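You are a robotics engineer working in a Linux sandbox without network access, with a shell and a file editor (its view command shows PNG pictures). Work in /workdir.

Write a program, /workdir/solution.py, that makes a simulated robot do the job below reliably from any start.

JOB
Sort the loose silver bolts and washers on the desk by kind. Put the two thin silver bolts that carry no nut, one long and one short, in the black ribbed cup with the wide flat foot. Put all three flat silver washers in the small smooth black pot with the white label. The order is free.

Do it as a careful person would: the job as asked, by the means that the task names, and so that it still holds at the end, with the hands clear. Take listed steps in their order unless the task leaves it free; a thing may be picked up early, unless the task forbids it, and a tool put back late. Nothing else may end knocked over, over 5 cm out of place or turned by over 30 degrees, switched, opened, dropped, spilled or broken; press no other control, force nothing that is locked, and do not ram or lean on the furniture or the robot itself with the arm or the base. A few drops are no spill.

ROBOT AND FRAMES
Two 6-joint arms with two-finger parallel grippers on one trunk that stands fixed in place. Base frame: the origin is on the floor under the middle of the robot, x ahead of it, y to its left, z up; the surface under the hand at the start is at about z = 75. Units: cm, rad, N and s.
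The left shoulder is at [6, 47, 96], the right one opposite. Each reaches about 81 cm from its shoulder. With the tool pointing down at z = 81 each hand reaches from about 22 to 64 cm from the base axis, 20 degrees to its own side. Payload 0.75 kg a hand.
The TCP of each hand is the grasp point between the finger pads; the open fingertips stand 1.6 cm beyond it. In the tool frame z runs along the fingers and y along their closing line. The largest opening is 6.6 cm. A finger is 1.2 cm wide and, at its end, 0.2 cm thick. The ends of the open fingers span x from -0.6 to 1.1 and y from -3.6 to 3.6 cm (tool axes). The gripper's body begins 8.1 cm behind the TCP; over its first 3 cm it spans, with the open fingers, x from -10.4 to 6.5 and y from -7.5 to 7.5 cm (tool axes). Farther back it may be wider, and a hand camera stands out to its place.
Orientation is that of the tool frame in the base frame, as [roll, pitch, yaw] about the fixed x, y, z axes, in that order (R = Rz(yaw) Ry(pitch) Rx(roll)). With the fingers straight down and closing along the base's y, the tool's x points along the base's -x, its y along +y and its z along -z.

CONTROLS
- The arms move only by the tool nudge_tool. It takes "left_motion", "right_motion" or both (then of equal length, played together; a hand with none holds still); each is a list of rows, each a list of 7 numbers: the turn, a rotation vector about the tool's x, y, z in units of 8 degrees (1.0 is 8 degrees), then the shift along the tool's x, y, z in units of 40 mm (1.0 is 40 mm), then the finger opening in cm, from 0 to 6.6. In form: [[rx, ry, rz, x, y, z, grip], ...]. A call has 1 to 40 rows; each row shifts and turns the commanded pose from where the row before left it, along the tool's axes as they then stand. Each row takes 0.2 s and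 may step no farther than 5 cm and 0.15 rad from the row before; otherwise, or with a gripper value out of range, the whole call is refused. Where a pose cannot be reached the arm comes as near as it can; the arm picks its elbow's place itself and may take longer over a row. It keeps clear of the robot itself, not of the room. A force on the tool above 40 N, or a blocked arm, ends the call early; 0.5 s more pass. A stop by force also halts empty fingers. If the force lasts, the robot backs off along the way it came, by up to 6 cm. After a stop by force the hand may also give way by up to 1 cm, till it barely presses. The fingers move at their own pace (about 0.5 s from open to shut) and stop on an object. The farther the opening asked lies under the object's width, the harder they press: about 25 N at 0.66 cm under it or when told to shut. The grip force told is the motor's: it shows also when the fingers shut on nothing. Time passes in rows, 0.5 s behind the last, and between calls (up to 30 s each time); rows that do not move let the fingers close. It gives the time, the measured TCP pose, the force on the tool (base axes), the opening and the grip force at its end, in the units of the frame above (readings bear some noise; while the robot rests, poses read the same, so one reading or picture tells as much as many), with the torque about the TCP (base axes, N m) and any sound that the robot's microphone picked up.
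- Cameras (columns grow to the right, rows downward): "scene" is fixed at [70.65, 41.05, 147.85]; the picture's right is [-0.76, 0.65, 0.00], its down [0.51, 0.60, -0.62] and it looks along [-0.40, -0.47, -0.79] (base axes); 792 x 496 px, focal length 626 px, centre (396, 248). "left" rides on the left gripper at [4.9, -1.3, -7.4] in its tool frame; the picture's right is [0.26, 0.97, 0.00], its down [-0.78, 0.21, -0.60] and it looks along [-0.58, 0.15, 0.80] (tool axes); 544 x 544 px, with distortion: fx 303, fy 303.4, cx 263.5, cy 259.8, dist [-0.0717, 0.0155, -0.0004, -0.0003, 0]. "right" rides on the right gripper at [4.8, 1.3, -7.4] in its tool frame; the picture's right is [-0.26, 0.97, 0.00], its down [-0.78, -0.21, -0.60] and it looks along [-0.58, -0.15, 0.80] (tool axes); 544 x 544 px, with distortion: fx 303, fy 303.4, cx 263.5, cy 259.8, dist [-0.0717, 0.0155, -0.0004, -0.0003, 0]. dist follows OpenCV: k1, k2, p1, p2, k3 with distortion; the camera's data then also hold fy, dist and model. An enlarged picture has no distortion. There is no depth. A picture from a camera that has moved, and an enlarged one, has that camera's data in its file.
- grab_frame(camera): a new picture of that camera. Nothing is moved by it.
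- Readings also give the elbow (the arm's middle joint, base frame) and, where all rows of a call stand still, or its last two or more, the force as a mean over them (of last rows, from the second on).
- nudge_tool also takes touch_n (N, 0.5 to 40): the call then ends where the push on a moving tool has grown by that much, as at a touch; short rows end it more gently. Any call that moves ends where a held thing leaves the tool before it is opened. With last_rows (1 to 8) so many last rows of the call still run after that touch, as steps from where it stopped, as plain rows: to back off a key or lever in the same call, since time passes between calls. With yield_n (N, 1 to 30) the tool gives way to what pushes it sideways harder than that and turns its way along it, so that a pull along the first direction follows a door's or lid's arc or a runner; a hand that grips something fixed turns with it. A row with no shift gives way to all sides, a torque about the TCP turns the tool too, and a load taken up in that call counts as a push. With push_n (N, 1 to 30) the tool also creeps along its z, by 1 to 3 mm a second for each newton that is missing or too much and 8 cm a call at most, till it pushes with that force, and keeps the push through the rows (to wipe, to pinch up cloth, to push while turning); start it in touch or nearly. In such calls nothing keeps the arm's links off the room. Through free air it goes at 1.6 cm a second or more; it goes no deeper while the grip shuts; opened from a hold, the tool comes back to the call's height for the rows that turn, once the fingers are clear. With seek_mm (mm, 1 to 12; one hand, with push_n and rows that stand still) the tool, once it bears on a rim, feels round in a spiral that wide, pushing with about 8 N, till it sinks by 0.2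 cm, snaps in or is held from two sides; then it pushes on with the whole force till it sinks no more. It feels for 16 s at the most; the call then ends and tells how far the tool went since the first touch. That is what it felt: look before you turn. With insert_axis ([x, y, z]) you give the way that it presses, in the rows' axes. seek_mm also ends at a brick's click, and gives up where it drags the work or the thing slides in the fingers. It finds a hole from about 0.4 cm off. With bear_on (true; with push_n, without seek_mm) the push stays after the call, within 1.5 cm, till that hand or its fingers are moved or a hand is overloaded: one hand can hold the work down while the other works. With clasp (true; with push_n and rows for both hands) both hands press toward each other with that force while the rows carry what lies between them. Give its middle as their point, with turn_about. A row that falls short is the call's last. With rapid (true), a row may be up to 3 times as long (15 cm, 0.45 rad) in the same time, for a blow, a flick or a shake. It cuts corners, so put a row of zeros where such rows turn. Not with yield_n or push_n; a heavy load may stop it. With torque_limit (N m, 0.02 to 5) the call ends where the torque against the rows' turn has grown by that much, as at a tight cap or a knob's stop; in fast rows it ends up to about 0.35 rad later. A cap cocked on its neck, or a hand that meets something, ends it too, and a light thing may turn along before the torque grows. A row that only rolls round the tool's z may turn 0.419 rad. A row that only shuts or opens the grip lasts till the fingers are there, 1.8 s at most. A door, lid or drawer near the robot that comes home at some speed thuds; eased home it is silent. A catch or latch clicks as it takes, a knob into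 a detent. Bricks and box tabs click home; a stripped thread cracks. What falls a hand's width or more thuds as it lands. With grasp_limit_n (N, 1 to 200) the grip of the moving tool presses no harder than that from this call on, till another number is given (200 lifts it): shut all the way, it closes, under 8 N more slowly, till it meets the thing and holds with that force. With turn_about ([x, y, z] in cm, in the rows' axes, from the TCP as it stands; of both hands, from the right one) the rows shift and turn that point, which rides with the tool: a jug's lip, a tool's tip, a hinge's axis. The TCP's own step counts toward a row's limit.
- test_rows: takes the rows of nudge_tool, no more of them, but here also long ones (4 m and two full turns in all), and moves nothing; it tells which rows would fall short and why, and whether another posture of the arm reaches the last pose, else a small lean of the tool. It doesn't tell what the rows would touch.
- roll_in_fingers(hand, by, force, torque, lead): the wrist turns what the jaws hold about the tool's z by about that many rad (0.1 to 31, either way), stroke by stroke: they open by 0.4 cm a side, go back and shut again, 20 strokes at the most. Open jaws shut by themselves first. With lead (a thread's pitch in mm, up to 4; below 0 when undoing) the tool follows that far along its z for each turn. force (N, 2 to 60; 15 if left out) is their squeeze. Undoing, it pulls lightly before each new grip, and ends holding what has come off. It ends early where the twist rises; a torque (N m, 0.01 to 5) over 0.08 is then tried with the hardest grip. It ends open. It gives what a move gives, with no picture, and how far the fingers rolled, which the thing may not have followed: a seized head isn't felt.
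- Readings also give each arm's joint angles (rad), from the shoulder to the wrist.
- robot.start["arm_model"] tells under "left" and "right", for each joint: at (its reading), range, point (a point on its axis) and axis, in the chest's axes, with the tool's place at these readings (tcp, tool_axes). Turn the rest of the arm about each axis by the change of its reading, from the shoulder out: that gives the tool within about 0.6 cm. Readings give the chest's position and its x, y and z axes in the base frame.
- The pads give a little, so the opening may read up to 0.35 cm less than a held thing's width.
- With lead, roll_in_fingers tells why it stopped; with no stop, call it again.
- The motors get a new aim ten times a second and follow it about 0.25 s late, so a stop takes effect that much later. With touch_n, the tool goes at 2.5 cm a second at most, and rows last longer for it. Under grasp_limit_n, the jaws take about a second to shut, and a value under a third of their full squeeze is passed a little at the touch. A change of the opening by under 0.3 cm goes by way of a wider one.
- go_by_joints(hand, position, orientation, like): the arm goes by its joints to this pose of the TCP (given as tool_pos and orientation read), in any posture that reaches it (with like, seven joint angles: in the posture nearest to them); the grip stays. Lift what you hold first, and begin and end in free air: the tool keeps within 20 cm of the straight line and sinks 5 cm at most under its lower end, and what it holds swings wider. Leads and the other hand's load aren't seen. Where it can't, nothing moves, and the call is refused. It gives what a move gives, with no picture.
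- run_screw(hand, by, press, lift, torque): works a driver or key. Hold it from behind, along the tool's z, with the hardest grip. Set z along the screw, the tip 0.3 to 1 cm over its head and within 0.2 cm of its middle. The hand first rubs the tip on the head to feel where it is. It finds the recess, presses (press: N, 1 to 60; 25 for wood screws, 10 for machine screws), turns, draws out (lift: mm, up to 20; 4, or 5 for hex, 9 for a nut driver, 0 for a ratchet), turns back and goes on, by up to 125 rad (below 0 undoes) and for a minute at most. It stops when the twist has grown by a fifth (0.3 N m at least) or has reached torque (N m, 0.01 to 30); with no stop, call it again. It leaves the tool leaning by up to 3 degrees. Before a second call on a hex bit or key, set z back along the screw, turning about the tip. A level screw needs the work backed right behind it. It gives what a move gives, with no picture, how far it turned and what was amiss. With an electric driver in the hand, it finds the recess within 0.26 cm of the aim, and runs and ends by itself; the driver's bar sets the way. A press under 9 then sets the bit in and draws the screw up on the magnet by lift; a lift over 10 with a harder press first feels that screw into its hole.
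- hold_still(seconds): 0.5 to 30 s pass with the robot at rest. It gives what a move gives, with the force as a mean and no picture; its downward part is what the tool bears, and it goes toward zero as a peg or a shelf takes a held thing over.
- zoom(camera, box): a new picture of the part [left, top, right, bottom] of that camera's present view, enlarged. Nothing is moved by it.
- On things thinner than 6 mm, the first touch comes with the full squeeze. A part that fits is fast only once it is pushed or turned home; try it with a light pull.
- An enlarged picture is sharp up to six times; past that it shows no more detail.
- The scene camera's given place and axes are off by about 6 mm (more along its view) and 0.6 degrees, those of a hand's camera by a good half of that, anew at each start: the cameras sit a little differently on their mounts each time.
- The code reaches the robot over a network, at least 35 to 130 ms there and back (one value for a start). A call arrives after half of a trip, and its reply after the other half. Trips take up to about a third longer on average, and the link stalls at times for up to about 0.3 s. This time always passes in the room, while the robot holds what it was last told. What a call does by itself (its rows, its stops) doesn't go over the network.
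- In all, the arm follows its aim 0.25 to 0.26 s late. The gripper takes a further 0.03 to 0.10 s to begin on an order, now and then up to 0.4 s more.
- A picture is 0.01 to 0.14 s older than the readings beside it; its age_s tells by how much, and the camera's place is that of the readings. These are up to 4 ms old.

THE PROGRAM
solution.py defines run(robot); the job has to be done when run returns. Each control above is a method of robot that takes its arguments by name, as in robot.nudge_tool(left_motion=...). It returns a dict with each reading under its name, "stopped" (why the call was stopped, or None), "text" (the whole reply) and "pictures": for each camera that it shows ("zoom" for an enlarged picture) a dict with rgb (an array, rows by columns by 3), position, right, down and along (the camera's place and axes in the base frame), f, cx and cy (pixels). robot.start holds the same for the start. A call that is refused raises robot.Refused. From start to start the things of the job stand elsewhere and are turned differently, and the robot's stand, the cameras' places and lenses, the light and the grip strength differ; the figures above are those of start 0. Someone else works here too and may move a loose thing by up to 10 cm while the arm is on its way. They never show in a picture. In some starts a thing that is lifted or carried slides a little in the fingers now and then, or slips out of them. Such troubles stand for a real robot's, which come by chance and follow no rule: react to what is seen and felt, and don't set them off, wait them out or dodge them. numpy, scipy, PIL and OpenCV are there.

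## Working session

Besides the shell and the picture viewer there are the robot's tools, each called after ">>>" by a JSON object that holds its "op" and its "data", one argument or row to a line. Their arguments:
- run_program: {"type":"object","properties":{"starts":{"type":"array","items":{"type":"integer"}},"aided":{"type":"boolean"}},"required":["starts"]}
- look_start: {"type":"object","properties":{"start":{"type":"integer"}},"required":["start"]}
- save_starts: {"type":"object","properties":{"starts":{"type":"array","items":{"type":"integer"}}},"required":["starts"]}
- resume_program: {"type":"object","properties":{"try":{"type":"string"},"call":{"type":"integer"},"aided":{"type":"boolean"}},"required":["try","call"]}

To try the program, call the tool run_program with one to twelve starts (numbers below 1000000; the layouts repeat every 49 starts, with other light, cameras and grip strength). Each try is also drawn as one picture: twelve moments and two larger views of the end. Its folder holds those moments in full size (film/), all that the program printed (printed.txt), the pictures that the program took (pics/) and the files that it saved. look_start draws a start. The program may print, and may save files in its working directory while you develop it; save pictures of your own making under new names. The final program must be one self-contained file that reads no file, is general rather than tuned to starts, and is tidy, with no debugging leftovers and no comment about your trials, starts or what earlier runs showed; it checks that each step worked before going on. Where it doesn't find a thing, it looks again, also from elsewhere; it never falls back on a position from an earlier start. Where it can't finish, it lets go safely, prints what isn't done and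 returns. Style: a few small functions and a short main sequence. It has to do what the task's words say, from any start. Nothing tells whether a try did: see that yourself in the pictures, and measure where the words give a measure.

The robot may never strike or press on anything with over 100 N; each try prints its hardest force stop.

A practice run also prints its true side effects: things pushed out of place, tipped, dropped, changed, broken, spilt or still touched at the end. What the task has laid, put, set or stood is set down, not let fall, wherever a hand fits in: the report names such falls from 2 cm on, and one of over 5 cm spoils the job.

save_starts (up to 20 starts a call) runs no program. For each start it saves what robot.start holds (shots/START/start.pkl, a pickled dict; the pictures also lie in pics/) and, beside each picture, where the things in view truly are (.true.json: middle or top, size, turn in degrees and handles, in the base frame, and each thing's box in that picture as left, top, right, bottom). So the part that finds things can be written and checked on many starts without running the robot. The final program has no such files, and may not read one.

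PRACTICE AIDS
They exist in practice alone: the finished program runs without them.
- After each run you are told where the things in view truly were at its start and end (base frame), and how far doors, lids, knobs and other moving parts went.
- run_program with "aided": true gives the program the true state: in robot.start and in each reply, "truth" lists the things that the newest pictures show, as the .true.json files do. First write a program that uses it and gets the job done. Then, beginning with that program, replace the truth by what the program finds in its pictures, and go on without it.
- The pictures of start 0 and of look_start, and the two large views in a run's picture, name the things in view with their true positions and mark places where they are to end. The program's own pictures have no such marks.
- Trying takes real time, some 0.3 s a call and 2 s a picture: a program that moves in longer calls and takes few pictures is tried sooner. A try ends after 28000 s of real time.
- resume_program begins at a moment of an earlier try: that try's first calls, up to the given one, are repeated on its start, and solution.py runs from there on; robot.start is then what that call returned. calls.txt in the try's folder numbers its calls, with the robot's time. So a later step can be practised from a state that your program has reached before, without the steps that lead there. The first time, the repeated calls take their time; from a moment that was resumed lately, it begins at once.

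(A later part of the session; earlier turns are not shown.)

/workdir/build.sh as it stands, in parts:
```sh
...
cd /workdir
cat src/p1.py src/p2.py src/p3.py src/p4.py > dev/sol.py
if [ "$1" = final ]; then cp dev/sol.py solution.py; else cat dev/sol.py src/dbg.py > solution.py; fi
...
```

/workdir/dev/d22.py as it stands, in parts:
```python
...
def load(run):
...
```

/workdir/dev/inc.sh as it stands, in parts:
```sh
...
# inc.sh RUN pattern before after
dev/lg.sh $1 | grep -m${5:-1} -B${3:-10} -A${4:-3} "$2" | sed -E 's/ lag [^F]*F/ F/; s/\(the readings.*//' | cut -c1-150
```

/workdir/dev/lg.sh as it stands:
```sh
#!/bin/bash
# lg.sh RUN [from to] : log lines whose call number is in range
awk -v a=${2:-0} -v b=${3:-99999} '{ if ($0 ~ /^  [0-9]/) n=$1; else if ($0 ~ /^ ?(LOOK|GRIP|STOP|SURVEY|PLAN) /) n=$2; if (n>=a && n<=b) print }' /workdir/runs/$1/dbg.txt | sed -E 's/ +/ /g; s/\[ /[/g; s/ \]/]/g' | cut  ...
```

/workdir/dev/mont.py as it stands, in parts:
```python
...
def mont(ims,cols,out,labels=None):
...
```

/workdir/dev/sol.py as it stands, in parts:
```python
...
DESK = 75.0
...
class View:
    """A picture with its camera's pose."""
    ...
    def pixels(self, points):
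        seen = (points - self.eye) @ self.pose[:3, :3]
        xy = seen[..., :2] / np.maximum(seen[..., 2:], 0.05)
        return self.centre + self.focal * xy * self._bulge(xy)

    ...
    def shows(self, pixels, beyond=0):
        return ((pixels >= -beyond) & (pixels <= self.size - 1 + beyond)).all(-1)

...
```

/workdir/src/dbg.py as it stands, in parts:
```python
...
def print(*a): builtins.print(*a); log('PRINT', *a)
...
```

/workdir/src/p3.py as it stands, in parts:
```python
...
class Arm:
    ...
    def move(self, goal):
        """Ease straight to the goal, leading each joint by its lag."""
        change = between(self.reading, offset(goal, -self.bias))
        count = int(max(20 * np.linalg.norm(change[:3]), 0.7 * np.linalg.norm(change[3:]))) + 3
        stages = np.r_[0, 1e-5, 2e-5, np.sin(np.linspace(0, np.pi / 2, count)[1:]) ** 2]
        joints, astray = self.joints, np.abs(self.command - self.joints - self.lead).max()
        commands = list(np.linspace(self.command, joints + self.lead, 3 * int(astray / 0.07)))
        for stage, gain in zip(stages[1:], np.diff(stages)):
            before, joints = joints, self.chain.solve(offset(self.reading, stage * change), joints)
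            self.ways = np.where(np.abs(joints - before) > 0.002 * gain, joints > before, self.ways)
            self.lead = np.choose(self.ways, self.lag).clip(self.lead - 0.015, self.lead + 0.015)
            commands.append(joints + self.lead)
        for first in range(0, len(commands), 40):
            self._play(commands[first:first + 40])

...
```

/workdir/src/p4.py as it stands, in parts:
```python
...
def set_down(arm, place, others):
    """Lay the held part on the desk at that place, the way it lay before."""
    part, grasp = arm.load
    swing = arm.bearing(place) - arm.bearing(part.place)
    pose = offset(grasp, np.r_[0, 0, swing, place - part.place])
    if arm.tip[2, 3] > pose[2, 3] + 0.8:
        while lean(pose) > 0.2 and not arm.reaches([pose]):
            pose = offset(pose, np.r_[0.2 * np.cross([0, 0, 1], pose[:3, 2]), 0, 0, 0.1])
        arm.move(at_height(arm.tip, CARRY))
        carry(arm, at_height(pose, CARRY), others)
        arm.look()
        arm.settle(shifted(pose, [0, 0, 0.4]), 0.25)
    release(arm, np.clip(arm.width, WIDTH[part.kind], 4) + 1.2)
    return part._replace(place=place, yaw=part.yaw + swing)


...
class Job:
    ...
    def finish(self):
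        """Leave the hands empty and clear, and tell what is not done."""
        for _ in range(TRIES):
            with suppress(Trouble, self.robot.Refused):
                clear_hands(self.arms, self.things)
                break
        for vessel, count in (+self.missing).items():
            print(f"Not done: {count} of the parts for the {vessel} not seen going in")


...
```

```bash
cd /workdir; python3 dev/sum.py 033; cat dev/sum.py; dev/lg.sh 033_start409 | grep -B7 "^STOP" | sed -E 's/ lag [^F]*F/ F/' | cut -c1-130; echo; dev/lg.sh 030_start392 | grep -B7 "^STOP" | sed -E 's/ lag [^F]*F/ F/' | cut -c1-130; echo; dev/lg.sh 027_start355 | grep -B7 "^STOP" | sed -E 's/ lag [^F]*F/ F/' | cut -c1-130
```

```text
033_start397 washers at pot 3 q [0.76, 0.81, 0.83] sight w/b/v 0.79 0.61 0.6 mountfail 0 surveys 2 first 0.75 0.74 left []
033_start400 washers at pot 3 q [0.69, 0.7, 0.71] sight w/b/v 0.79 0.55 0.65 mountfail 0 surveys 3 first 0.72 0.58 left []
033_start402 washers at pot 3 q [0.76, 0.78, 0.81] sight w/b/v 0.73 0.6 0.64 mountfail 0 surveys 2 first 0.72 0.66 left []
033_start404 washers at pot 3 q [0.64, 0.65, 0.67] sight w/b/v 0.73 0.5 0.47 mountfail 0 surveys 2 first 0.76 0.51 0.43 left ['long bolt [68.58 12.75 75.  ] 93 0.47']
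033_start406 washers at pot 3 q [0.74, 0.74, 0.75] sight w/b/v 0.61 0.51 0.61 mountfail 0 surveys 2 first 0.70 0.64 left []
033_start407 washers at pot 3 q [0.66, 0.68, 0.68] sight w/b/v 0.54 0.68 0.59 mountfail 0 surveys 2 first 0.73 0.68 left []
033_start408 washers at pot 3 q [0.66, 0.68, 0.72] sight w/b/v 0.65 0.59 0.63 mountfail 0 surveys 5 first 0.77 0.74 left []
033_start409 washers at pot 3 q [0.48, 0.56, 0.63] sight w/b/v 0.57 0.53 0.53 mountfail 0 surveys 5 first 0.75 0.74 left []
033_start410 washers at pot 3 q [0.54, 0.57, 0.58] sight w/b/v 0.55 0.53 0.58 mountfail 0 surveys 2 first 0.78 0.74 left []
033_start411 washers at pot 3 q [0.74, 0.77, 0.77] sight w/b/v 0.74 0.53 0.57 mountfail 0 surveys 2 first 0.69 0.60 left []
import re,glob,sys,numpy as np,pickle
for f in sorted(sum([glob.glob(f'runs/{a}*/dbg.txt') for a in sys.argv[1:]],[])):
    L=pickle.load(open(f[:-7]+'log.pkl','rb')); s=open(f).read()
    inpot=0
    for e in L:
        T=e['truth'] or []; P=[t for t in T if 'pot' in t['name']]
        if P: inpot=max(inpot,sum('washer' in t['name'] and np.hypot(*np.subtract(t['centre'],P[0]['centre'])[:2])<2.6 for t in T))
    q=sorted(float(x) for x in re.findall(r'LOOK.* q (\S+)',s))
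    mn=lambda k:min([float(x) for x in re.findall(r'SIGHT \w* ?(?:%s) \[.*?\] \S+ (\S+)'%k,s)] or [9])
    last=re.findall(r'^   (\w+ (?:bolt|washer) .*)',s[s.rindex('SURVEY'):],re.M)
    first=re.findall(r'^   \w+ (?:bolt|washer) .* (\S+) ?$',s[s.index('SURVEY'):s.index('LOOK')],re.M)
    print(f[5:-8],'washers at pot',inpot,'q',q[:3],'sight w/b/v',mn('washer'),mn('bolt'),mn('pot|cup'),'mountfail',s.count('MOUNT False'),'surveys',s.count('SURVEY'),'first',*first[3:],'left',last)
 28 r goal [31.85 -3.78 75.1] lean 0 err [0.17 -0.03 -0.07] [-0.4 -0.1 -0.2] F [-10.4, -17.8, 3.1] w 3.58
 29 r goal [31.85 -3.78 74.95] lean 0 err [-0.04 0.17 0.13] [-0.1 0. 0.1] F [12.0, 18.8, -6.5] w 3.58
 30 r goal [31.85 -3.78 74.8] lean 0 err [0.13 0.07 0.28] [-0.1 0. 0.1] F [3.8, 7.8, -4.9] w 3.58
 31 r goal [31.85 -3.78 74.65] lean 0 err [0.31 0.01 0.36] [0.2 0.1 -0.3] F [7.3, 10.4, 15.7] w 3.68
 32 r goal [31.85 -3.78 74.5] lean 0 err [0.34 0.03 0.6] [0.1 -0.4 -0.3] F [-4.3, -9.6, 12.7] w 3.62
 GRIP 34 2.0 w 2.27 f 9.7 tip [32.11 -3.82 75.]
 GRIP 35 0 w 2.27 f 9.9 tip [32.11 -3.82 75.]
STOP 36 stopped in row 7 (right hand): the held thing left the tool; the commanded pose is now the measured one
--
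 99 r goal [30.86 -17.03 74.8] lean 0 err [0.25 0.19 0.34] [0.3 -0.6 -0.2] F [-2.8, -5.0, 10.0] w 3.01
 100 r goal [30.86 -17.03 74.65] lean 0 err [0.25 0.18 0.49] [0.3 -0.6 0.3] F [-0.5, -1.7, 13.7] w 3.04
 GRIP 102 1.4 w 1.7 f 10.5 tip [30.95 -17.03 74.96]
 GRIP 103 0 w 1.7 f 9.9 tip [30.95 -17.03 74.96]
 104 r goal [30.86 -17.03 79.3] lean 0 err [0.22 0.13 -0.05] [0.4 -0.7 -0.1] F [-2.4, -2.6, -9.1] w 1.66
PICKED small washer [30.98 -16.88 75.] 0 0.88
 105 r goal [39.45 -10.27 79.7] lean 0 err [0.04 -0.14 -0.01] [-0.3 -0.2 0.3] F [-12.8, -13.8, 1.0] w 1.66
STOP 106 stopped in row 11 (right hand): the held thing left the tool; the commanded pose is now the measured one

PICKED small washer [44.41 -4.26 75.] 0 0.84
 101 r goal [49.71 -5.86 79.48] lean 10 err [0.06 -0.12 0.16] [-0.1 -0.2 0.] F [-18.2, -17.6, 2.8] w 1.7
 102 r goal [55.18 -7.33 79.84] lean 16 err [-0.1 -0.1 -0.16] [0. 0.2 0.2] F [-21.5, -17.2, 1.9] w 1.7
 LOOK 103 right q 0.86 A 0 0.86 bias [1.61 3.25 -0.37] [0.04 -0.65 -0.04] tip [55.16 -7.5 79.68]
 SIGHT pot [54.83 -7.75 75.] 0 0.68 moved [0.11 -0.04 0.]
 104 r goal [55.3 -7.38 79.27] lean 17 err [-0.1 -0.15 -0.27] [-0. 0.6 0.1] F [-3.6, -4.0, 5.6] w 1.7
 105 r goal [55.3 -7.38 79.27] lean 17 err [0. -0.21 -0.26] [-0.3 0.2 -0.3] F [15.9, 12.9, -7.2] w 1.7
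STOP 106 stopped in row 1 (right hand): the held thing left the tool; the commanded pose is now the measured one

 92 r goal [32.07 -10.94 74.95] lean 0 err [0.11 0.02 0.36] [0.2 -0.2 0.] F [0.3, 1.4, 14.3] w 3.0
 93 r goal [32.07 -10.94 74.8] lean 0 err [0.13 0.05 0.5] [0.2 -0.2 0.] F [-3.1, -1.2, 17.0] w 3.05
 GRIP 95 1.4 w 1.7 f 11.4 tip [32.13 -11.1 74.96]
 GRIP 96 0 w 1.7 f 11.0 tip [32.16 -11.06 74.92]
 97 r goal [32.07 -10.94 79.3] lean 0 err [-0.01 -0.22 -0.1] [-0.2 0.4 -0.1] F [0.8, -0.6, -9.2] w 1.7
PICKED small washer [32.08 -10.82 75.] 0 0.82
 98 r goal [40.56 -4.09 79.69] lean 0 err [0.02 -0. -0.03] [-0.4 -0. -0.2] F [-15.5, -20.1, 1.5] w 1.7
STOP 99 stopped in row 13 (right hand): the held thing left the tool; the commanded pose is now the measured one
```

```bash
cd /workdir && ls runs/033_start404/pics | tail -16; python3 -c "
import json,glob
f=sorted(glob.glob('runs/033_start404/pics/*.json'))[-1]; print(f, open(f).read()[:600])"; cat dev/mont.py
```

```text
183_left.json
183_left.png
200_left.json
200_left.png
211_scene.json
211_scene.png
212_zoom.json
212_zoom.png
213_zoom.json
213_zoom.png
214_zoom.json
214_zoom.png
215_zoom.json
215_zoom.png
216_zoom.json
216_zoom.png
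runs/033_start404/pics/216_zoom.json {"position": [82.61, -85.23, 150.11], "right": [0.8858, 0.464, 0.0], "down": [0.2526, -0.4822, -0.8388], "along": [-0.3892, 0.7431, -0.5444], "f": 1702.4, "cx": -197.4, "cy": -123.6, "age_s": 0.051}
import cv2,numpy as np
def mont(ims,cols,out,labels=None):
    h=max(i.shape[0] for i in ims); w=max(i.shape[1] for i in ims)
    rows=(len(ims)+cols-1)//cols
    M=np.zeros((rows*h,cols*w,3),np.uint8)
    for k,i in enumerate(ims):
        r,c=divmod(k,cols)
        if i.ndim==2: i=np.dstack([i]*3)
        M[r*h:r*h+i.shape[0],c*w:c*w+i.shape[1]]=i
        if labels: cv2.putText(M,str(labels[k]),(c*w+3,r*h+16),0,0.55,(0,255,0),2)
    cv2.imwrite(out,M)
```

```bash
cd /workdir && python3 - <<'E'
def sub(f,a,b):
    s=open(f).read(); assert s.count(a)==1,(f,a); open(f,'w').write(s.replace(a,b))
sub('src/p4.py','''f"Not done: {count} of the parts for the {vessel} not seen going in"''','''f"Not done, or not seen going in: {count} of the parts for the {vessel}"''')
sub('src/p3.py','''        commands = list(np.linspace(self.command, joints + self.lead, 3 * int(astray / 0.07)))
''','''        commands = list(np.linspace(self.command, joints + self.lead, 3 * int(astray / 0.07)))  # rejoin the arm
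''')
sub('src/p4.py','''"""Lay the held part on the desk at that place, the way it lay before."""''','''"""Lay the held part on the desk at that place, as nearly the way it lay as the arm allows."""''')
E
./build.sh final; awk 'length>120{print FILENAME": "FNR": "length}' solution.py; python3 -m pyflakes solution.py 2>&1 | head; python3 - <<'E'
import ast,re,collections
s=open('/workdir/solution.py').read(); t=ast.parse(s)
names=[n.name for n in ast.walk(t) if isinstance(n,(ast.FunctionDef,ast.ClassDef))]+[x.id for n in t.body if isinstance(n,ast.Assign) for tg in n.targets for x in ast.walk(tg) if isinstance(x,ast.Name)]
print('unused',[n for n in set(names) if len(re.findall(r'\b%s\b'%n,s))<2])
print('longest',sorted([(n.end_lineno-n.lineno+1,n.name) for n in ast.walk(t) if isinstance(n,ast.FunctionDef)])[-5:])
print(re.findall(r'.*\b(?:open\(|truth|pickle|start \d|trial).*',s))
E
sed -n '/^# -* planning/,/^def plan_release/p;/^def plan_way/,/^def free_place/p;/^def pick/,/^def clear_hands/p' solution.py
```

```text
1057 solution.py
python3.13: No module named pyflakes
unused ['run']
longest [(17, 'find_small'), (17, 'wood_grain'), (20, 'pick'), (20, 'stencil'), (28, '_vote')]
[]
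# ---------------------------------------------------------------- planning

WIDTH = {"small washer": 1.8, "large washer": 2.4, "short bolt": 0.6, "long bolt": 0.6}
MOUTH = 2.6  # inner radius of the vessels
PALM = np.array(list(product(np.linspace(-10.8, 6.2, 10), np.linspace(-7.5, 7.5, 9), [-9.7])))  # the gripper's body


def lean(pose):
    return np.arccos(min(-pose[2, 2], 1))


def room(points, things):
    """The least gap between the points and the sides of those things that reach up to them."""
    gaps = [apart(points[points[:, 2] < DESK + piece[:, 2].max() + 0.3], thing.place) - apart(piece, 0).max()
            for thing in things for piece in KINDS[thing.kind].pieces]
    return np.concatenate(gaps + [[np.inf]]).min()


def finger_edges(pose, opening):
    return transform(pose, np.vstack([np.vstack(fingers(opening, length)) for length in np.arange(0.2, 7, 0.2)]))


def grasp_pose(arm, part, twist, tilt):
    """The pose with the open fingertips on the desk on either side of the part."""
    pose = arm.posture(part.place + [0, 0, CARRY], twist, tilt)
    tips = np.vstack(fingers(WIDTH[part.kind] + 1.2, 0)) @ pose[:3, :3].T
    skid = turn([0, 0, arm.bearing(part.place)]) @ [0.15, 0, 0]  # of a hand that presses on the desk
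    pose = shifted(at_height(pose, -tips[:, 2].min()), -skid)
    if part.kind in BOLTS:
        return shifted(pose, turn([0, 0, part.yaw]) @ [0.2, 0, 0])  # clear of the head
    return shifted(pose, 0.8 * pose[2, 0] * pose[:3, 0] * [1, 1, 0])  # the tips' low end grips


def tilts(part, others):
    """Tilts of the hand worth trying: none, and those away from the trunk or a tall thing by the part."""
    ways = [part.place - thing.place for thing in others if room(part.place + [[0, 0, 2]], [thing]) < 3.5]
    if part.place[0] < NEAR:
        ways.append([1, 0, 0])
    axes = [np.cross([0, 0, 1], way) / np.linalg.norm(way) for way in ways]
    return [(0, 0, 0)] + [tuple(angle * axis) for axis, angle in product(axes, np.arange(0.12, 0.7, 0.12))]


def rank_grasps(arm, part, others):
    """This arm's grasps of the part as (awkwardness, twist, tilt), the handiest first."""
    def cost(twist, tilt):
        pose = grasp_pose(arm, part, twist, tilt)
        closing, palm = pose[:3, 1], transform(pose, PALM)
        if part.kind in BOLTS:
            skew = 2 * abs(closing[2]) + 15 * (closing @ turn([0, 0, part.yaw])[:, 0]) ** 2
        else:
            skew = 10 * abs(closing[2]) + 0.1 * abs(closing[0])  # level, and along the desk's edge
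        hand = np.vstack([finger_edges(pose, WIDTH[part.kind] + 1.2), palm])
        gap = min(room(hand, others), palm[:, 2].min() - DESK - 1)
        return lean(pose) + skew + max(0.7 - gap, 0) + 3 * max(0.3 - gap, 0) + 0.03 * abs(twist)

    twists = np.radians(np.arange(-100, 101, 5))
    return sorted((cost(*turns), *turns) for turns in product(twists, tilts(part, others)))


def plan_grasp(arm, part, others):
    """The twist and tilt of the handiest grasp that keeps the hand clear of the trunk."""
    for awkwardness, twist, tilt in rank_grasps(arm, part, others):
        pose = shifted(grasp_pose(arm, part, twist, tilt), [-0.8, 0, -1])
        if awkwardness < 4 and arm.reaches([at_height(pose, TRAVEL), pose]):
            return twist, tilt
    raise Unfit(f"the {part.kind} is out of reach")


def plan_release(arm, part, vessel, opening):
def plan_way(arm, goal, others):
    """A place to pass on the way to the goal, so that the load goes over nothing tall."""
    start, end = arm.tip[:3, 3], goal[:3, 3]
    aside = np.cross(end - start, [0, 0, 1]) / (apart(end, start) + 1)
    tall = [thing for thing in others if thing.kind not in HOME]

    def merit(via):
        track = np.vstack([np.linspace(start, via), np.linspace(via, end)]) * [1, 1, 0]
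        return min(room(track[15:-15], tall), 2.5) - 20 * max(lean(arm.posture(via)) - lean(goal) - 0.1, 0)

    middle = np.r_[(start + end)[:2] / 2, end[2]]
    return max((middle + step * aside for step in (0, 3, -3, 6, -6, 9, -9)), key=merit)


def free_place(desk, others):
def pick(arm, part, others):
    """Close in on the part, looking again on the way down, then grip and lift it."""
    arm.other.park()
    arm.grip(WIDTH[part.kind] + 1.2)
    arm.move(at_height(grasp_pose(arm, part, *plan_grasp(arm, part, others)), TRAVEL))
    rough = inspect(arm.look(), part, others)
    twist, tilt = plan_grasp(arm, rough, others)
    pose = grasp_pose(arm, rough, twist, tilt)
    arm.move(at_height(pose, CARRY + 0.7))
    arm.settle(shifted(pose, [0, 0, 2]), 0.4)
    part = sight_part(arm.look(), rough, refit)
    pose = grasp_pose(arm, part, twist + part.yaw - rough.yaw, tilt)
    arm.settle(shifted(pose, [0, 0, 0.7]), 0.25)
    arm.touch_down(pose)
    arm.load = part, pose
    arm.grip(WIDTH[part.kind] - 0.4)  # a hard first touch would shoot the part out
    arm.grip(0)
    check_hold(arm)
    arm.settle(at_height(shifted(pose, -CARRY * pose[:3, 2]), CARRY), 0.4)
    check_hold(arm)


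def carry(arm, goal, others):
    arm.settle(arm.posture(plan_way(arm, goal, others)), 0.4)
    arm.settle(goal, 0.4)


def release(arm, opening):
    """Open the fingers, narrow them so that they can't wedge in a vessel, and draw them back."""
    arm.grip(opening)
    arm.grip(max(arm.width - 0.35, 0))
    if arm.width > arm.opening + 0.25:
        raise Trouble(f"the {arm.load[0].kind} is still in the fingers")
    arm.load = None
    arm.move(shifted(arm.tip, -1.5 * arm.tip[:3, 2]))
    arm.rise()


def put_in(arm, vessel, others):
    """Carry the held part over the vessel, lower it in and let go."""
    (part, grasp), rim = arm.load, extent(vessel.kind)[1]
    opening = WIDTH[part.kind] + (0.9 if part.kind in BOLTS else 0.35)
    pose = plan_release(arm, part, vessel, opening)
    clear = rim + 0.8 + (extent(part.kind)[0] + 1) * np.sin(max(lean(pose), lean(grasp)))
    carry(arm, at_height(pose, max(clear, CARRY)), others)
    pose = plan_release(arm, part, sight_vessel(arm, vessel), opening)
    arm.settle(at_height(pose, (clear + rim) / 2 + 0.1), 0.2)
    arm.settle(pose, 0.25)
    check_hold(arm)
    release(arm, opening)


def set_down(arm, place, others):
    """Lay the held part on the desk at that place, as nearly the way it lay as the arm allows."""
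    part, grasp = arm.load
    swing = arm.bearing(place) - arm.bearing(part.place)
    pose = offset(grasp, np.r_[0, 0, swing, place - part.place])
    if arm.tip[2, 3] > pose[2, 3] + 0.8:
        while lean(pose) > 0.2 and not arm.reaches([pose]):
            pose = offset(pose, np.r_[0.2 * np.cross([0, 0, 1], pose[:3, 2]), 0, 0, 0.1])
        arm.move(at_height(arm.tip, CARRY))
        carry(arm, at_height(pose, CARRY), others)
        arm.look()
        arm.settle(shifted(pose, [0, 0, 0.4]), 0.25)
    release(arm, np.clip(arm.width, WIDTH[part.kind], 4) + 1.2)
    return part._replace(place=place, yaw=part.yaw + swing)


def clear_hands(arms, things):
```

>>> {"op": "run_program", "data": {
  "starts": [443]
}}

```text
start 443: the program ran to its end; ended at 582 s after 314 calls; force stops 0; side effects: none; picture: runs/034_start443/film.png
truly, at the start (base frame, cm): long six-millimetre bolt middle [41.8, 11.2, 75.4], turned 10.0 degrees; ribbed end cap middle [49.1, 4.2, 76.2], turned 176.0 degrees; short six-millimetre bolt middle [22.5, 7.6, 75.4], turned -128.0 degrees; eight-millimetre washer middle [21.6, 2.5, 75.1], turned -142.0 degrees; small black pot middle [42.9, -19.1, 76.7], turned 109.0 degrees; six-millimetre washer middle [32.2, -1.0, 75.1], turned -102.0 degrees; six-millimetre washer middle [36.5, -11.8, 75.1], turned -96.0 degrees; yellow bolt middle [46.5, -29.0, 76.8], turned -78.0 degrees; yellow nut middle [46.5, -29.0, 76.4], turned -78.0 degrees; vented controller lid middle [50.9, 27.8, 78.4], turned -61.0 degrees; black controller box middle [51.6, 28.1, 76.6], turned -69.0 degrees; medium spanner middle [58.0, -22.0, 75.4], turned -28.0 degrees
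truly, at the end (base frame, cm): long six-millimetre bolt middle [49.4, 4.4, 75.8], turned -29.0 degrees; ribbed end cap middle [49.1, 4.2, 76.2], turned 176.0 degrees; short six-millimetre bolt middle [48.3, 3.3, 75.8], turned -21.0 degrees; eight-millimetre washer middle [43.0, -18.9, 75.8], turned -36.0 degrees; small black pot middle [42.9, -19.0, 76.7], turned 110.0 degrees; yellow bolt middle [46.5, -29.0, 76.8], turned -78.0 degrees; yellow nut middle [46.5, -29.0, 76.4], turned -78.0 degrees; vented controller lid middle [50.9, 27.8, 78.4], turned -61.0 degrees
Looking again: the right arm stopped in row 6 (right hand): the held thing left the tool; the commanded pose is now the measured one
Looking again: the right arm stopped in row 7 (right hand): the held thing left the tool; the commanded pose is now the measured one
Looking again: the right arm stopped in row 21 (right hand): the held thing left the tool; the commanded pose is now the measured one
```

```bash
cd /workdir && cp solution.py dev/final_034.py
```

```text
(no output)
```

>>> {"op": "run_program", "data": {
  "starts": [20,21,22,23,24,25,26,27,28,29,30,31]
}}

```text
start 20: the program ran to its end; ended at 366 s after 186 calls; force stops 0; side effects: none; picture: runs/035_start20/film.png
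truly, at the start (base frame, cm): long six-millimetre bolt middle [42.8, 19.9, 75.4], turned 64.0 degrees; ribbed end cap middle [52.3, 15.1, 76.2], turned -53.0 degrees; short six-millimetre bolt middle [26.2, 17.5, 75.4], turned 36.0 degrees; eight-millimetre washer middle [31.5, -1.1, 75.1], turned -163.0 degrees; small black pot middle [56.5, -5.4, 76.7], turned 135.0 degrees; six-millimetre washer middle [33.6, -7.4, 75.1], turned -1.0 degrees; six-millimetre washer middle [40.0, -19.1, 75.1], turned -37.0 degrees; vented controller lid middle [55.9, 32.8, 78.4], turned -61.0 degrees; black controller box middle [56.6, 33.1, 76.6], turned -69.0 degrees; yellow bolt middle [51.5, -24.0, 76.8], turned -78.0 degrees; yellow nut middle [51.5, -24.0, 76.4], turned -78.0 degrees; big silver bolt middle [55.0, -30.0, 77.1], turned -78.0 degrees; big silver nut middle [55.0, -30.0, 76.5], turned -78.0 degrees; medium spanner middle [63.0, -17.0, 75.4], turned -28.0 degrees; short five-millimetre bolt middle [50.2, 54.1, 75.3], turned -50.0 degrees
truly, at the end (base frame, cm): long six-millimetre bolt middle [53.2, 15.2, 75.8], turned 126.0 degrees; ribbed end cap middle [52.3, 15.1, 76.2], turned -53.0 degrees; short six-millimetre bolt middle [51.7, 15.6, 75.8], turned -37.0 degrees; eight-millimetre washer middle [57.2, -4.9, 75.8], turned -127.0 degrees; small black pot middle [56.5, -5.4, 76.7], turned 135.0 degrees; six-millimetre washer middle [57.3, -4.9, 75.6], turned 40.0 degrees; six-millimetre washer middle [56.6, -5.2, 75.5], turned -8.0 degrees
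truly, parts that move: touch pad slides from 0 (shut) to 1 (open) mm: -0 at the start, -0 to -0 on the way, -0 at the end

start 21: the program ran to its end; ended at 347 s after 178 calls; force stops 0; side effects: none; picture: runs/035_start21/film.png
truly, at the start (base frame, cm): long six-millimetre bolt middle [44.9, 24.3, 75.4], turned 144.0 degrees; ribbed end cap middle [61.5, 8.8, 76.2], turned -96.0 degrees; short six-millimetre bolt middle [31.7, 8.9, 75.4], turned -35.0 degrees; eight-millimetre washer middle [26.1, 6.4, 75.1], turned 49.0 degrees; small black pot middle [49.5, 0.4, 76.7], turned 16.0 degrees; six-millimetre washer middle [23.1, 0.5, 75.1], turned 31.0 degrees; six-millimetre washer middle [38.2, -16.1, 75.1], turned -70.0 degrees; yellow bolt middle [51.5, -19.0, 76.8], turned -78.0 degrees; yellow nut middle [51.5, -19.0, 76.4], turned -78.0 degrees; vented controller lid middle [55.9, 37.8, 78.4], turned -61.0 degrees; big silver bolt middle [55.0, -25.0, 77.1], turned -78.0 degrees; big silver nut middle [55.0, -25.0, 76.5], turned -78.0 degrees; black controller box middle [56.6, 38.1, 76.6], turned -69.0 degrees; medium spanner middle [63.0, -12.0, 75.4], turned -28.0 degrees
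truly, at the end (base frame, cm): long six-millimetre bolt middle [62.1, 8.0, 75.8], turned 177.0 degrees; ribbed end cap middle [61.6, 8.7, 76.2], turned -97.0 degrees; short six-millimetre bolt middle [62.0, 8.7, 76.2], turned -35.0 degrees; eight-millimetre washer middle [49.8, -0.3, 75.6], turned -3.0 degrees; small black pot middle [49.4, 0.4, 76.7], turned 14.0 degrees; six-millimetre washer middle [50.0, -0.1, 75.8], turned -1.0 degrees; six-millimetre washer middle [49.8, 0.9, 75.5], turned -27.0 degrees
truly, parts that move: touch pad slides from 0 (shut) to 1 (open) mm: -0 at the start, -0 to -0 on the way, -0 at the end

start 22: the program ran to its end; ended at 347 s after 185 calls; force stops 0; side effects: none; picture: runs/035_start22/film.png
truly, at the start (base frame, cm): long six-millimetre bolt middle [43.4, 13.1, 75.4], turned -100.0 degrees; ribbed end cap middle [54.3, 6.8, 76.2], turned 77.0 degrees; short six-millimetre bolt middle [26.3, 3.7, 75.4], turned -136.0 degrees; eight-millimetre washer middle [27.9, -5.6, 75.1], turned 109.0 degrees; small black pot middle [57.8, -4.7, 76.7], turned -71.0 degrees; six-millimetre washer middle [32.5, -19.0, 75.1], turned 0.0 degrees; six-millimetre washer middle [43.4, -22.1, 75.1], turned 171.0 degrees; vented controller lid middle [55.9, 27.8, 78.4], turned -61.0 degrees; black controller box middle [56.6, 28.1, 76.6], turned -69.0 degrees; yellow bolt middle [51.5, -29.0, 76.8], turned -78.0 degrees; yellow nut middle [51.5, -29.0, 76.4], turned -78.0 degrees; big silver bolt middle [55.0, -35.0, 77.1], turned -78.0 degrees; big silver nut middle [55.0, -35.0, 76.5], turned -78.0 degrees
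truly, at the end (base frame, cm): long six-millimetre bolt middle [54.3, 6.8, 75.8], turned -39.0 degrees; ribbed end cap middle [54.3, 6.8, 76.2], turned 77.0 degrees; short six-millimetre bolt middle [54.0, 6.5, 76.2], turned -61.0 degrees; eight-millimetre washer middle [57.7, -4.5, 75.8], turned 145.0 degrees; small black pot middle [57.5, -4.8, 76.7], turned -71.0 degrees; six-millimetre washer middle [58.2, -4.4, 75.5], turned 25.0 degrees; six-millimetre washer middle [57.8, -4.4, 75.6], turned -156.0 degrees
truly, parts that move: touch pad slides from 0 (shut) to 1 (open) mm: -0 at the start, -0 to -0 on the way, -0 at the end

start 23: the program ran to its end; ended at 326 s after 173 calls; force stops 0; side effects: none; picture: runs/035_start23/film.png
truly, at the start (base frame, cm): long six-millimetre bolt middle [43.8, 13.2, 75.4], turned 144.0 degrees; ribbed end cap middle [48.3, 0.6, 76.2], turned -102.0 degrees; short six-millimetre bolt middle [30.1, 6.7, 75.4], turned 59.0 degrees; eight-millimetre washer middle [29.5, -9.8, 75.1], turned 74.0 degrees; small black pot middle [48.2, -13.8, 76.7], turned -161.0 degrees; six-millimetre washer middle [33.8, -21.0, 75.1], turned -132.0 degrees; six-millimetre washer middle [37.7, -27.3, 75.1], turned 45.0 degrees; yellow bolt middle [51.5, -29.0, 76.8], turned -78.0 degrees; yellow nut middle [51.5, -29.0, 76.4], turned -78.0 degrees; big silver bolt middle [55.0, -35.0, 77.1], turned -78.0 degrees; big silver nut middle [55.0, -35.0, 76.5], turned -78.0 degrees; vented controller lid middle [55.9, 27.8, 78.4], turned -61.0 degrees; black controller box middle [56.6, 28.1, 76.6], turned -69.0 degrees; medium spanner middle [63.0, -22.0, 75.4], turned -28.0 degrees; green circuit board middle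 [63.0, -45.0, 76.0], turned -82.0 degrees; soldering iron middle [64.4, -56.5, 79.3], turned -90.0 degrees
truly, at the end (base frame, cm): long six-millimetre bolt middle [49.0, 0.4, 75.8], turned 141.0 degrees; ribbed end cap middle [48.3, 0.6, 76.2], turned -102.0 degrees; short six-millimetre bolt middle [46.6, -0.1, 75.8], turned 115.0 degrees; eight-millimetre washer middle [48.0, -13.7, 75.7], turned 111.0 degrees; small black pot middle [48.1, -13.7, 76.7], turned -160.0 degrees; six-millimetre washer middle [48.0, -13.6, 75.8], turned -96.0 degrees

start 24: the program ran to its end; ended at 353 s after 177 calls; force stops 0; side effects: none; picture: runs/035_start24/film.png
truly, at the start (base frame, cm): long six-millimetre bolt middle [36.8, 22.1, 75.4], turned -162.0 degrees; ribbed end cap middle [53.3, 8.8, 76.2], turned -65.0 degrees; short six-millimetre bolt middle [33.3, 11.0, 75.4], turned 136.0 degrees; eight-millimetre washer middle [27.5, 5.1, 75.1], turned 138.0 degrees; small black pot middle [54.8, -12.1, 76.7], turned 1.0 degrees; six-millimetre washer middle [29.0, 0.1, 75.1], turned 92.0 degrees; six-millimetre washer middle [37.9, -17.2, 75.1], turned 68.0 degrees; vented controller lid middle [55.9, 27.8, 78.4], turned -61.0 degrees; black controller box middle [56.6, 28.1, 76.6], turned -69.0 degrees; yellow bolt middle [51.5, -29.0, 76.8], turned -78.0 degrees; yellow nut middle [51.5, -29.0, 76.4], turned -78.0 degrees; medium spanner middle [63.0, -22.0, 75.4], turned -28.0 degrees; big silver bolt middle [55.0, -35.0, 77.1], turned -78.0 degrees; big silver nut middle [55.0, -35.0, 76.5], turned -78.0 degrees; short five-millimetre bolt middle [50.2, 49.1, 75.3], turned -50.0 degrees
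truly, at the end (base frame, cm): long six-millimetre bolt middle [54.2, 9.8, 75.8], turned 141.0 degrees; ribbed end cap middle [53.3, 8.8, 76.2], turned -65.0 degrees; short six-millimetre bolt middle [53.4, 8.8, 75.8], turned 140.0 degrees; eight-millimetre washer middle [55.3, -11.8, 75.8], turned 110.0 degrees; small black pot middle [54.8, -12.2, 76.7], turned 0.0 degrees; yellow bolt middle [51.5, -29.0, 76.8], turned -78.0 degrees; yellow nut middle [51.5, -29.0, 76.4], turned -78.0 degrees

start 25: the program ran to its end; ended at 446 s after 229 calls; force stops 0; side effects: none; picture: runs/035_start25/film.png
truly, at the start (base frame, cm): long six-millimetre bolt middle [49.3, 4.5, 75.4], turned 23.0 degrees; ribbed end cap middle [56.4, 10.9, 76.2], turned 86.0 degrees; short six-millimetre bolt middle [32.9, -1.9, 75.4], turned 157.0 degrees; eight-millimetre washer middle [38.7, -3.8, 75.1], turned 19.0 degrees; small black pot middle [54.1, -23.9, 76.7], turned -21.0 degrees; six-millimetre washer middle [38.9, -25.0, 75.1], turned -28.0 degrees; six-millimetre washer middle [43.2, -30.6, 75.1], turned -10.0 degrees; yellow bolt middle [56.5, -34.0, 76.8], turned -78.0 degrees; yellow nut middle [56.5, -34.0, 76.4], turned -78.0 degrees; vented controller lid middle [60.9, 22.8, 78.4], turned -61.0 degrees; black controller box middle [61.6, 23.1, 76.6], turned -69.0 degrees; big silver bolt middle [60.0, -40.0, 77.1], turned -78.0 degrees; big silver nut middle [60.0, -40.0, 76.5], turned -78.0 degrees; medium spanner middle [68.0, -27.0, 75.4], turned -28.0 degrees
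truly, at the end (base frame, cm): long six-millimetre bolt middle [55.8, 9.4, 75.8], turned -29.0 degrees; ribbed end cap middle [56.4, 10.9, 76.2], turned 87.0 degrees; short six-millimetre bolt middle [56.9, 10.8, 75.8], turned -134.0 degrees; eight-millimetre washer middle [54.2, -24.0, 75.8], turned 40.0 degrees; small black pot middle [54.2, -24.0, 76.7], turned -21.0 degrees
Looking again: the right arm stopped in row 12 (right hand): the held thing left the tool; the commanded pose is now the measured one

start 26: the program ran to its end; ended at 342 s after 177 calls; force stops 0; side effects: none; picture: runs/035_start26/film.png
truly, at the start (base frame, cm): long six-millimetre bolt middle [40.3, 23.3, 75.4], turned 35.0 degrees; ribbed end cap middle [59.6, 4.7, 76.2], turned 103.0 degrees; short six-millimetre bolt middle [25.0, 10.3, 75.4], turned -54.0 degrees; eight-millimetre washer middle [35.5, 1.1, 75.1], turned 133.0 degrees; small black pot middle [50.5, -11.3, 76.7], turned 110.0 degrees; six-millimetre washer middle [30.5, -10.5, 75.1], turned 179.0 degrees; six-millimetre washer middle [45.7, -19.3, 75.1], turned 120.0 degrees; yellow bolt middle [51.5, -29.0, 76.8], turned -78.0 degrees; yellow nut middle [51.5, -29.0, 76.4], turned -78.0 degrees; big silver bolt middle [55.0, -35.0, 77.1], turned -78.0 degrees; big silver nut middle [55.0, -35.0, 76.5], turned -78.0 degrees; medium spanner middle [63.0, -22.0, 75.4], turned -28.0 degrees; vented controller lid middle [55.9, 27.8, 78.4], turned -61.0 degrees
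truly, at the end (base frame, cm): long six-millimetre bolt middle [59.7, 4.6, 75.8], turned -38.0 degrees; ribbed end cap middle [59.6, 4.7, 76.2], turned 103.0 degrees; short six-millimetre bolt middle [60.0, 5.0, 76.2], turned 7.0 degrees; small black pot middle [50.4, -11.4, 76.7], turned 110.0 degrees; six-millimetre washer middle [50.4, -11.4, 75.8], turned 174.0 degrees; yellow bolt middle [51.5, -29.0, 76.8], turned -78.0 degrees; yellow nut middle [51.5, -29.0, 76.4], turned -78.0 degrees
truly, parts that move: touch pad slides from 0 (shut) to 1 (open) mm: -0 at the start, -0 to -0 on the way, -0 at the end

start 27: the program ran to its end; ended at 802 s after 367 calls; force stops 0; side effects: none; picture: runs/035_start27/film.png
truly, at the start (base frame, cm): long six-millimetre bolt middle [43.0, 28.8, 75.4], turned 116.0 degrees; ribbed end cap middle [61.9, 4.6, 76.2], turned -126.0 degrees; short six-millimetre bolt middle [35.2, 9.7, 75.4], turned -18.0 degrees; eight-millimetre washer middle [25.6, 5.4, 75.1], turned -104.0 degrees; small black pot middle [49.6, -13.1, 76.7], turned 84.0 degrees; six-millimetre washer middle [30.6, -2.7, 75.1], turned 86.0 degrees; six-millimetre washer middle [47.2, -17.4, 75.1], turned 173.0 degrees; yellow bolt middle [51.5, -24.0, 76.8], turned -78.0 degrees; yellow nut middle [51.5, -24.0, 76.4], turned -78.0 degrees
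truly, at the end (base frame, cm): long six-millimetre bolt middle [60.5, 4.0, 75.8], turned 124.0 degrees; ribbed end cap middle [61.8, 4.6, 76.2], turned -126.0 degrees; short six-millimetre bolt middle [62.6, 4.6, 75.8], turned -45.0 degrees; eight-millimetre washer middle [49.8, -13.2, 75.7], turned -37.0 degrees; small black pot middle [49.6, -13.2, 76.7], turned 84.0 degrees; six-millimetre washer middle [49.4, -13.3, 75.8], turned 145.0 degrees; yellow bolt middle [51.5, -24.0, 76.8], turned -78.0 degrees; yellow nut middle [51.5, -24.0, 76.4], turned -78.0 degrees
truly, parts that move: touch pad slides from 0 (shut) to 1 (open) mm: -0 at the start, -0 to -0 on the way, -0 at the end; ctrl key slides from 0 (shut) to 1 (open) mm: -0 at the start, -0 to -0 on the way, -0 at the end; controller power button slides from 0 (shut) to 2 (open) mm: -0 at the start, -0 to -0 on the way, -0 at the end
Looking again: the right arm stopped in row 7 (right hand): the held thing left the tool; the commanded pose is now the measured one
Looking again: the right arm stopped in row 22 (right hand): the held thing left the tool; the commanded pose is now the measured one
Looking again: the right arm stopped in row 7 (right hand): the held thing left the tool; the commanded pose is now the measured one

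start 28: the program ran to its end; ended at 342 s after 178 calls; force stops 0; side effects: none; picture: runs/035_start28/film.png
truly, at the start (base frame, cm): long six-millimetre bolt middle [42.7, 11.4, 75.4], turned 9.0 degrees; ribbed end cap middle [56.5, 10.3, 76.2], turned 173.0 degrees; short six-millimetre bolt middle [39.0, -0.4, 75.4], turned -29.0 degrees; eight-millimetre washer middle [38.1, -7.2, 75.1], turned -112.0 degrees; small black pot middle [57.1, -6.4, 76.7], turned -32.0 degrees; six-millimetre washer middle [33.3, -10.6, 75.1], turned -15.0 degrees; six-millimetre washer middle [42.6, -27.5, 75.1], turned 60.0 degrees; yellow bolt middle [56.5, -29.0, 76.8], turned -78.0 degrees; yellow nut middle [56.5, -29.0, 76.4], turned -78.0 degrees; big silver bolt middle [60.0, -35.0, 77.1], turned -78.0 degrees; big silver nut middle [60.0, -35.0, 76.5], turned -78.0 degrees
truly, at the end (base frame, cm): long six-millimetre bolt middle [56.8, 10.7, 75.8], turned -32.0 degrees; ribbed end cap middle [56.5, 10.3, 76.2], turned 173.0 degrees; short six-millimetre bolt middle [56.4, 9.7, 75.8], turned -38.0 degrees; eight-millimetre washer middle [57.5, -6.2, 75.8], turned -66.0 degrees; small black pot middle [57.0, -6.4, 76.7], turned -31.0 degrees

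start 29: the program ran to its end; ended at 357 s after 187 calls; force stops 0; side effects: none; picture: runs/035_start29/film.png
truly, at the start (base frame, cm): long six-millimetre bolt middle [43.1, 10.6, 75.4], turned 170.0 degrees; ribbed end cap middle [60.3, 19.0, 76.2], turned 146.0 degrees; short six-millimetre bolt middle [32.8, 5.4, 75.4], turned -166.0 degrees; eight-millimetre washer middle [35.3, -1.0, 75.1], turned 26.0 degrees; small black pot middle [56.3, -6.4, 76.7], turned -78.0 degrees; six-millimetre washer middle [26.1, -11.0, 75.1], turned -71.0 degrees; six-millimetre washer middle [37.3, -21.6, 75.1], turned 146.0 degrees; vented controller lid middle [55.9, 32.8, 78.4], turned -61.0 degrees; black controller box middle [56.6, 33.1, 76.6], turned -69.0 degrees; yellow bolt middle [51.5, -24.0, 76.8], turned -78.0 degrees; yellow nut middle [51.5, -24.0, 76.4], turned -78.0 degrees; big silver bolt middle [55.0, -30.0, 77.1], turned -78.0 degrees; big silver nut middle [55.0, -30.0, 76.5], turned -78.0 degrees; medium spanner middle [63.0, -17.0, 75.4], turned -28.0 degrees
truly, at the end (base frame, cm): long six-millimetre bolt middle [60.2, 19.1, 75.8], turned 152.0 degrees; ribbed end cap middle [60.3, 19.0, 76.2], turned 146.0 degrees; short six-millimetre bolt middle [60.7, 18.8, 76.7], turned 153.0 degrees; eight-millimetre washer middle [56.3, -6.8, 75.7], turned 51.0 degrees; small black pot middle [56.1, -6.8, 76.7], turned -79.0 degrees; six-millimetre washer middle [56.6, -6.6, 75.8], turned -37.0 degrees; yellow bolt middle [51.5, -24.0, 76.8], turned -78.0 degrees; yellow nut middle [51.5, -24.0, 76.4], turned -78.0 degrees

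start 30: the program ran to its end; ended at 344 s after 176 calls; force stops 0; side effects: none; picture: runs/035_start30/film.png
truly, at the start (base frame, cm): long six-millimetre bolt middle [44.6, 8.0, 75.4], turned 26.0 degrees; ribbed end cap middle [61.5, 10.2, 76.2], turned 177.0 degrees; short six-millimetre bolt middle [39.6, 4.1, 75.4], turned 121.0 degrees; eight-millimetre washer middle [37.1, -2.1, 75.1], turned -94.0 degrees; small black pot middle [58.8, -10.4, 76.7], turned 98.0 degrees; six-millimetre washer middle [32.3, -8.3, 75.1], turned -23.0 degrees; six-millimetre washer middle [44.1, -18.6, 75.1], turned -31.0 degrees; yellow bolt middle [56.5, -29.0, 76.8], turned -78.0 degrees; yellow nut middle [56.5, -29.0, 76.4], turned -78.0 degrees; vented controller lid middle [60.9, 27.8, 78.4], turned -61.0 degrees; black controller box middle [61.6, 28.1, 76.6], turned -69.0 degrees; big silver bolt middle [60.0, -35.0, 77.1], turned -78.0 degrees; big silver nut middle [60.0, -35.0, 76.5], turned -78.0 degrees; medium spanner middle [68.0, -22.0, 75.4], turned -28.0 degrees
truly, at the end (base frame, cm): long six-millimetre bolt middle [62.5, 10.5, 75.8], turned -39.0 degrees; ribbed end cap middle [61.5, 10.2, 76.2], turned 177.0 degrees; short six-millimetre bolt middle [60.9, 9.4, 75.8], turned 75.0 degrees; eight-millimetre washer middle [58.8, -10.2, 75.8], turned -60.0 degrees; small black pot middle [58.6, -10.4, 76.7], turned 96.0 degrees
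truly, parts that move: touch pad slides from 0 (shut) to 1 (open) mm: -0 at the start, -0 to -0 on the way, -0 at the end

start 31: the program ran to its end; ended at 369 s after 190 calls; force stops 0; side effects: none; picture: runs/035_start31/film.png
truly, at the start (base frame, cm): long six-millimetre bolt middle [42.2, 19.1, 75.4], turned -113.0 degrees; ribbed end cap middle [56.7, 9.7, 76.2], turned 19.0 degrees; short six-millimetre bolt middle [32.9, 5.8, 75.4], turned -66.0 degrees; eight-millimetre washer middle [27.7, -0.1, 75.1], turned 29.0 degrees; small black pot middle [52.4, -15.3, 76.7], turned -56.0 degrees; six-millimetre washer middle [29.4, -9.9, 75.1], turned 107.0 degrees; six-millimetre washer middle [38.8, -21.2, 75.1], turned -101.0 degrees; vented controller lid middle [55.9, 22.8, 78.4], turned -61.0 degrees; black controller box middle [56.6, 23.1, 76.6], turned -69.0 degrees; yellow bolt middle [51.5, -34.0, 76.8], turned -78.0 degrees; yellow nut middle [51.5, -34.0, 76.4], turned -78.0 degrees; big silver bolt middle [55.0, -40.0, 77.1], turned -78.0 degrees; big silver nut middle [55.0, -40.0, 76.5], turned -78.0 degrees; short five-millimetre bolt middle [50.2, 44.1, 75.3], turned -50.0 degrees; medium spanner middle [63.0, -27.0, 75.4], turned -28.0 degrees; medium eight-millimetre bolt middle [50.8, 52.2, 75.5], turned -80.0 degrees
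truly, at the end (base frame, cm): long six-millimetre bolt middle [56.3, 8.2, 75.8], turned -21.0 degrees; ribbed end cap middle [56.7, 9.7, 76.2], turned 19.0 degrees; short six-millimetre bolt middle [57.2, 9.8, 75.8], turned -39.0 degrees; eight-millimetre washer middle [52.3, -15.1, 75.7], turned 59.0 degrees; small black pot middle [52.3, -15.2, 76.7], turned -56.0 degrees; six-millimetre washer middle [52.5, -15.0, 75.8], turned 141.0 degrees
```

```bash
cd /workdir; cmp solution.py dev/final_034.py && echo same; ls runs/035_start20/film; cat > dev/end.py <<'E'
import glob,json,sys,cv2,numpy as np
from sol import *
from mont import mont
ims=[];lab=[]
for run in sorted(sum([glob.glob('runs/%s*'%a) for a in sys.argv[1:]],[])):
    last=sorted(glob.glob(run+'/pics/*_scene.png'))[-1]
    fs=[last]+[f for f in sorted(glob.glob(run+'/pics/*_zoom.png')) if f>last]
    P=np.insert(np.moveaxis(np.mgrid[18:70:0.16,-42:34:0.16],0,-1),2,DESK,axis=-1)
    out=np.zeros(P.shape,np.uint8)
    for f in fs:
        p=json.load(open(f[:-3]+'json')); p['rgb']=cv2.imread(f); v=View(p); px=v.pixels(P).astype(np.float32); m=v.shows(px)
        out[m]=cv2.remap(cv2.GaussianBlur(p['rgb'],(0,0),0.6),px,None,cv2.INTER_LINEAR)[m]
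    ims.append(out); lab.append(run[14:])
mont(ims,3,'dev/ends.png',lab)
E
python3 dev/end.py 035
```

```text
same
00_0s.png
01_22s.png
02_61s.png
03_86s.png
04_104s.png
05_129s.png
06_154s.png
07_185s.png
08_220s.png
09_277s.png
10_329s.png
11_366s.png
```

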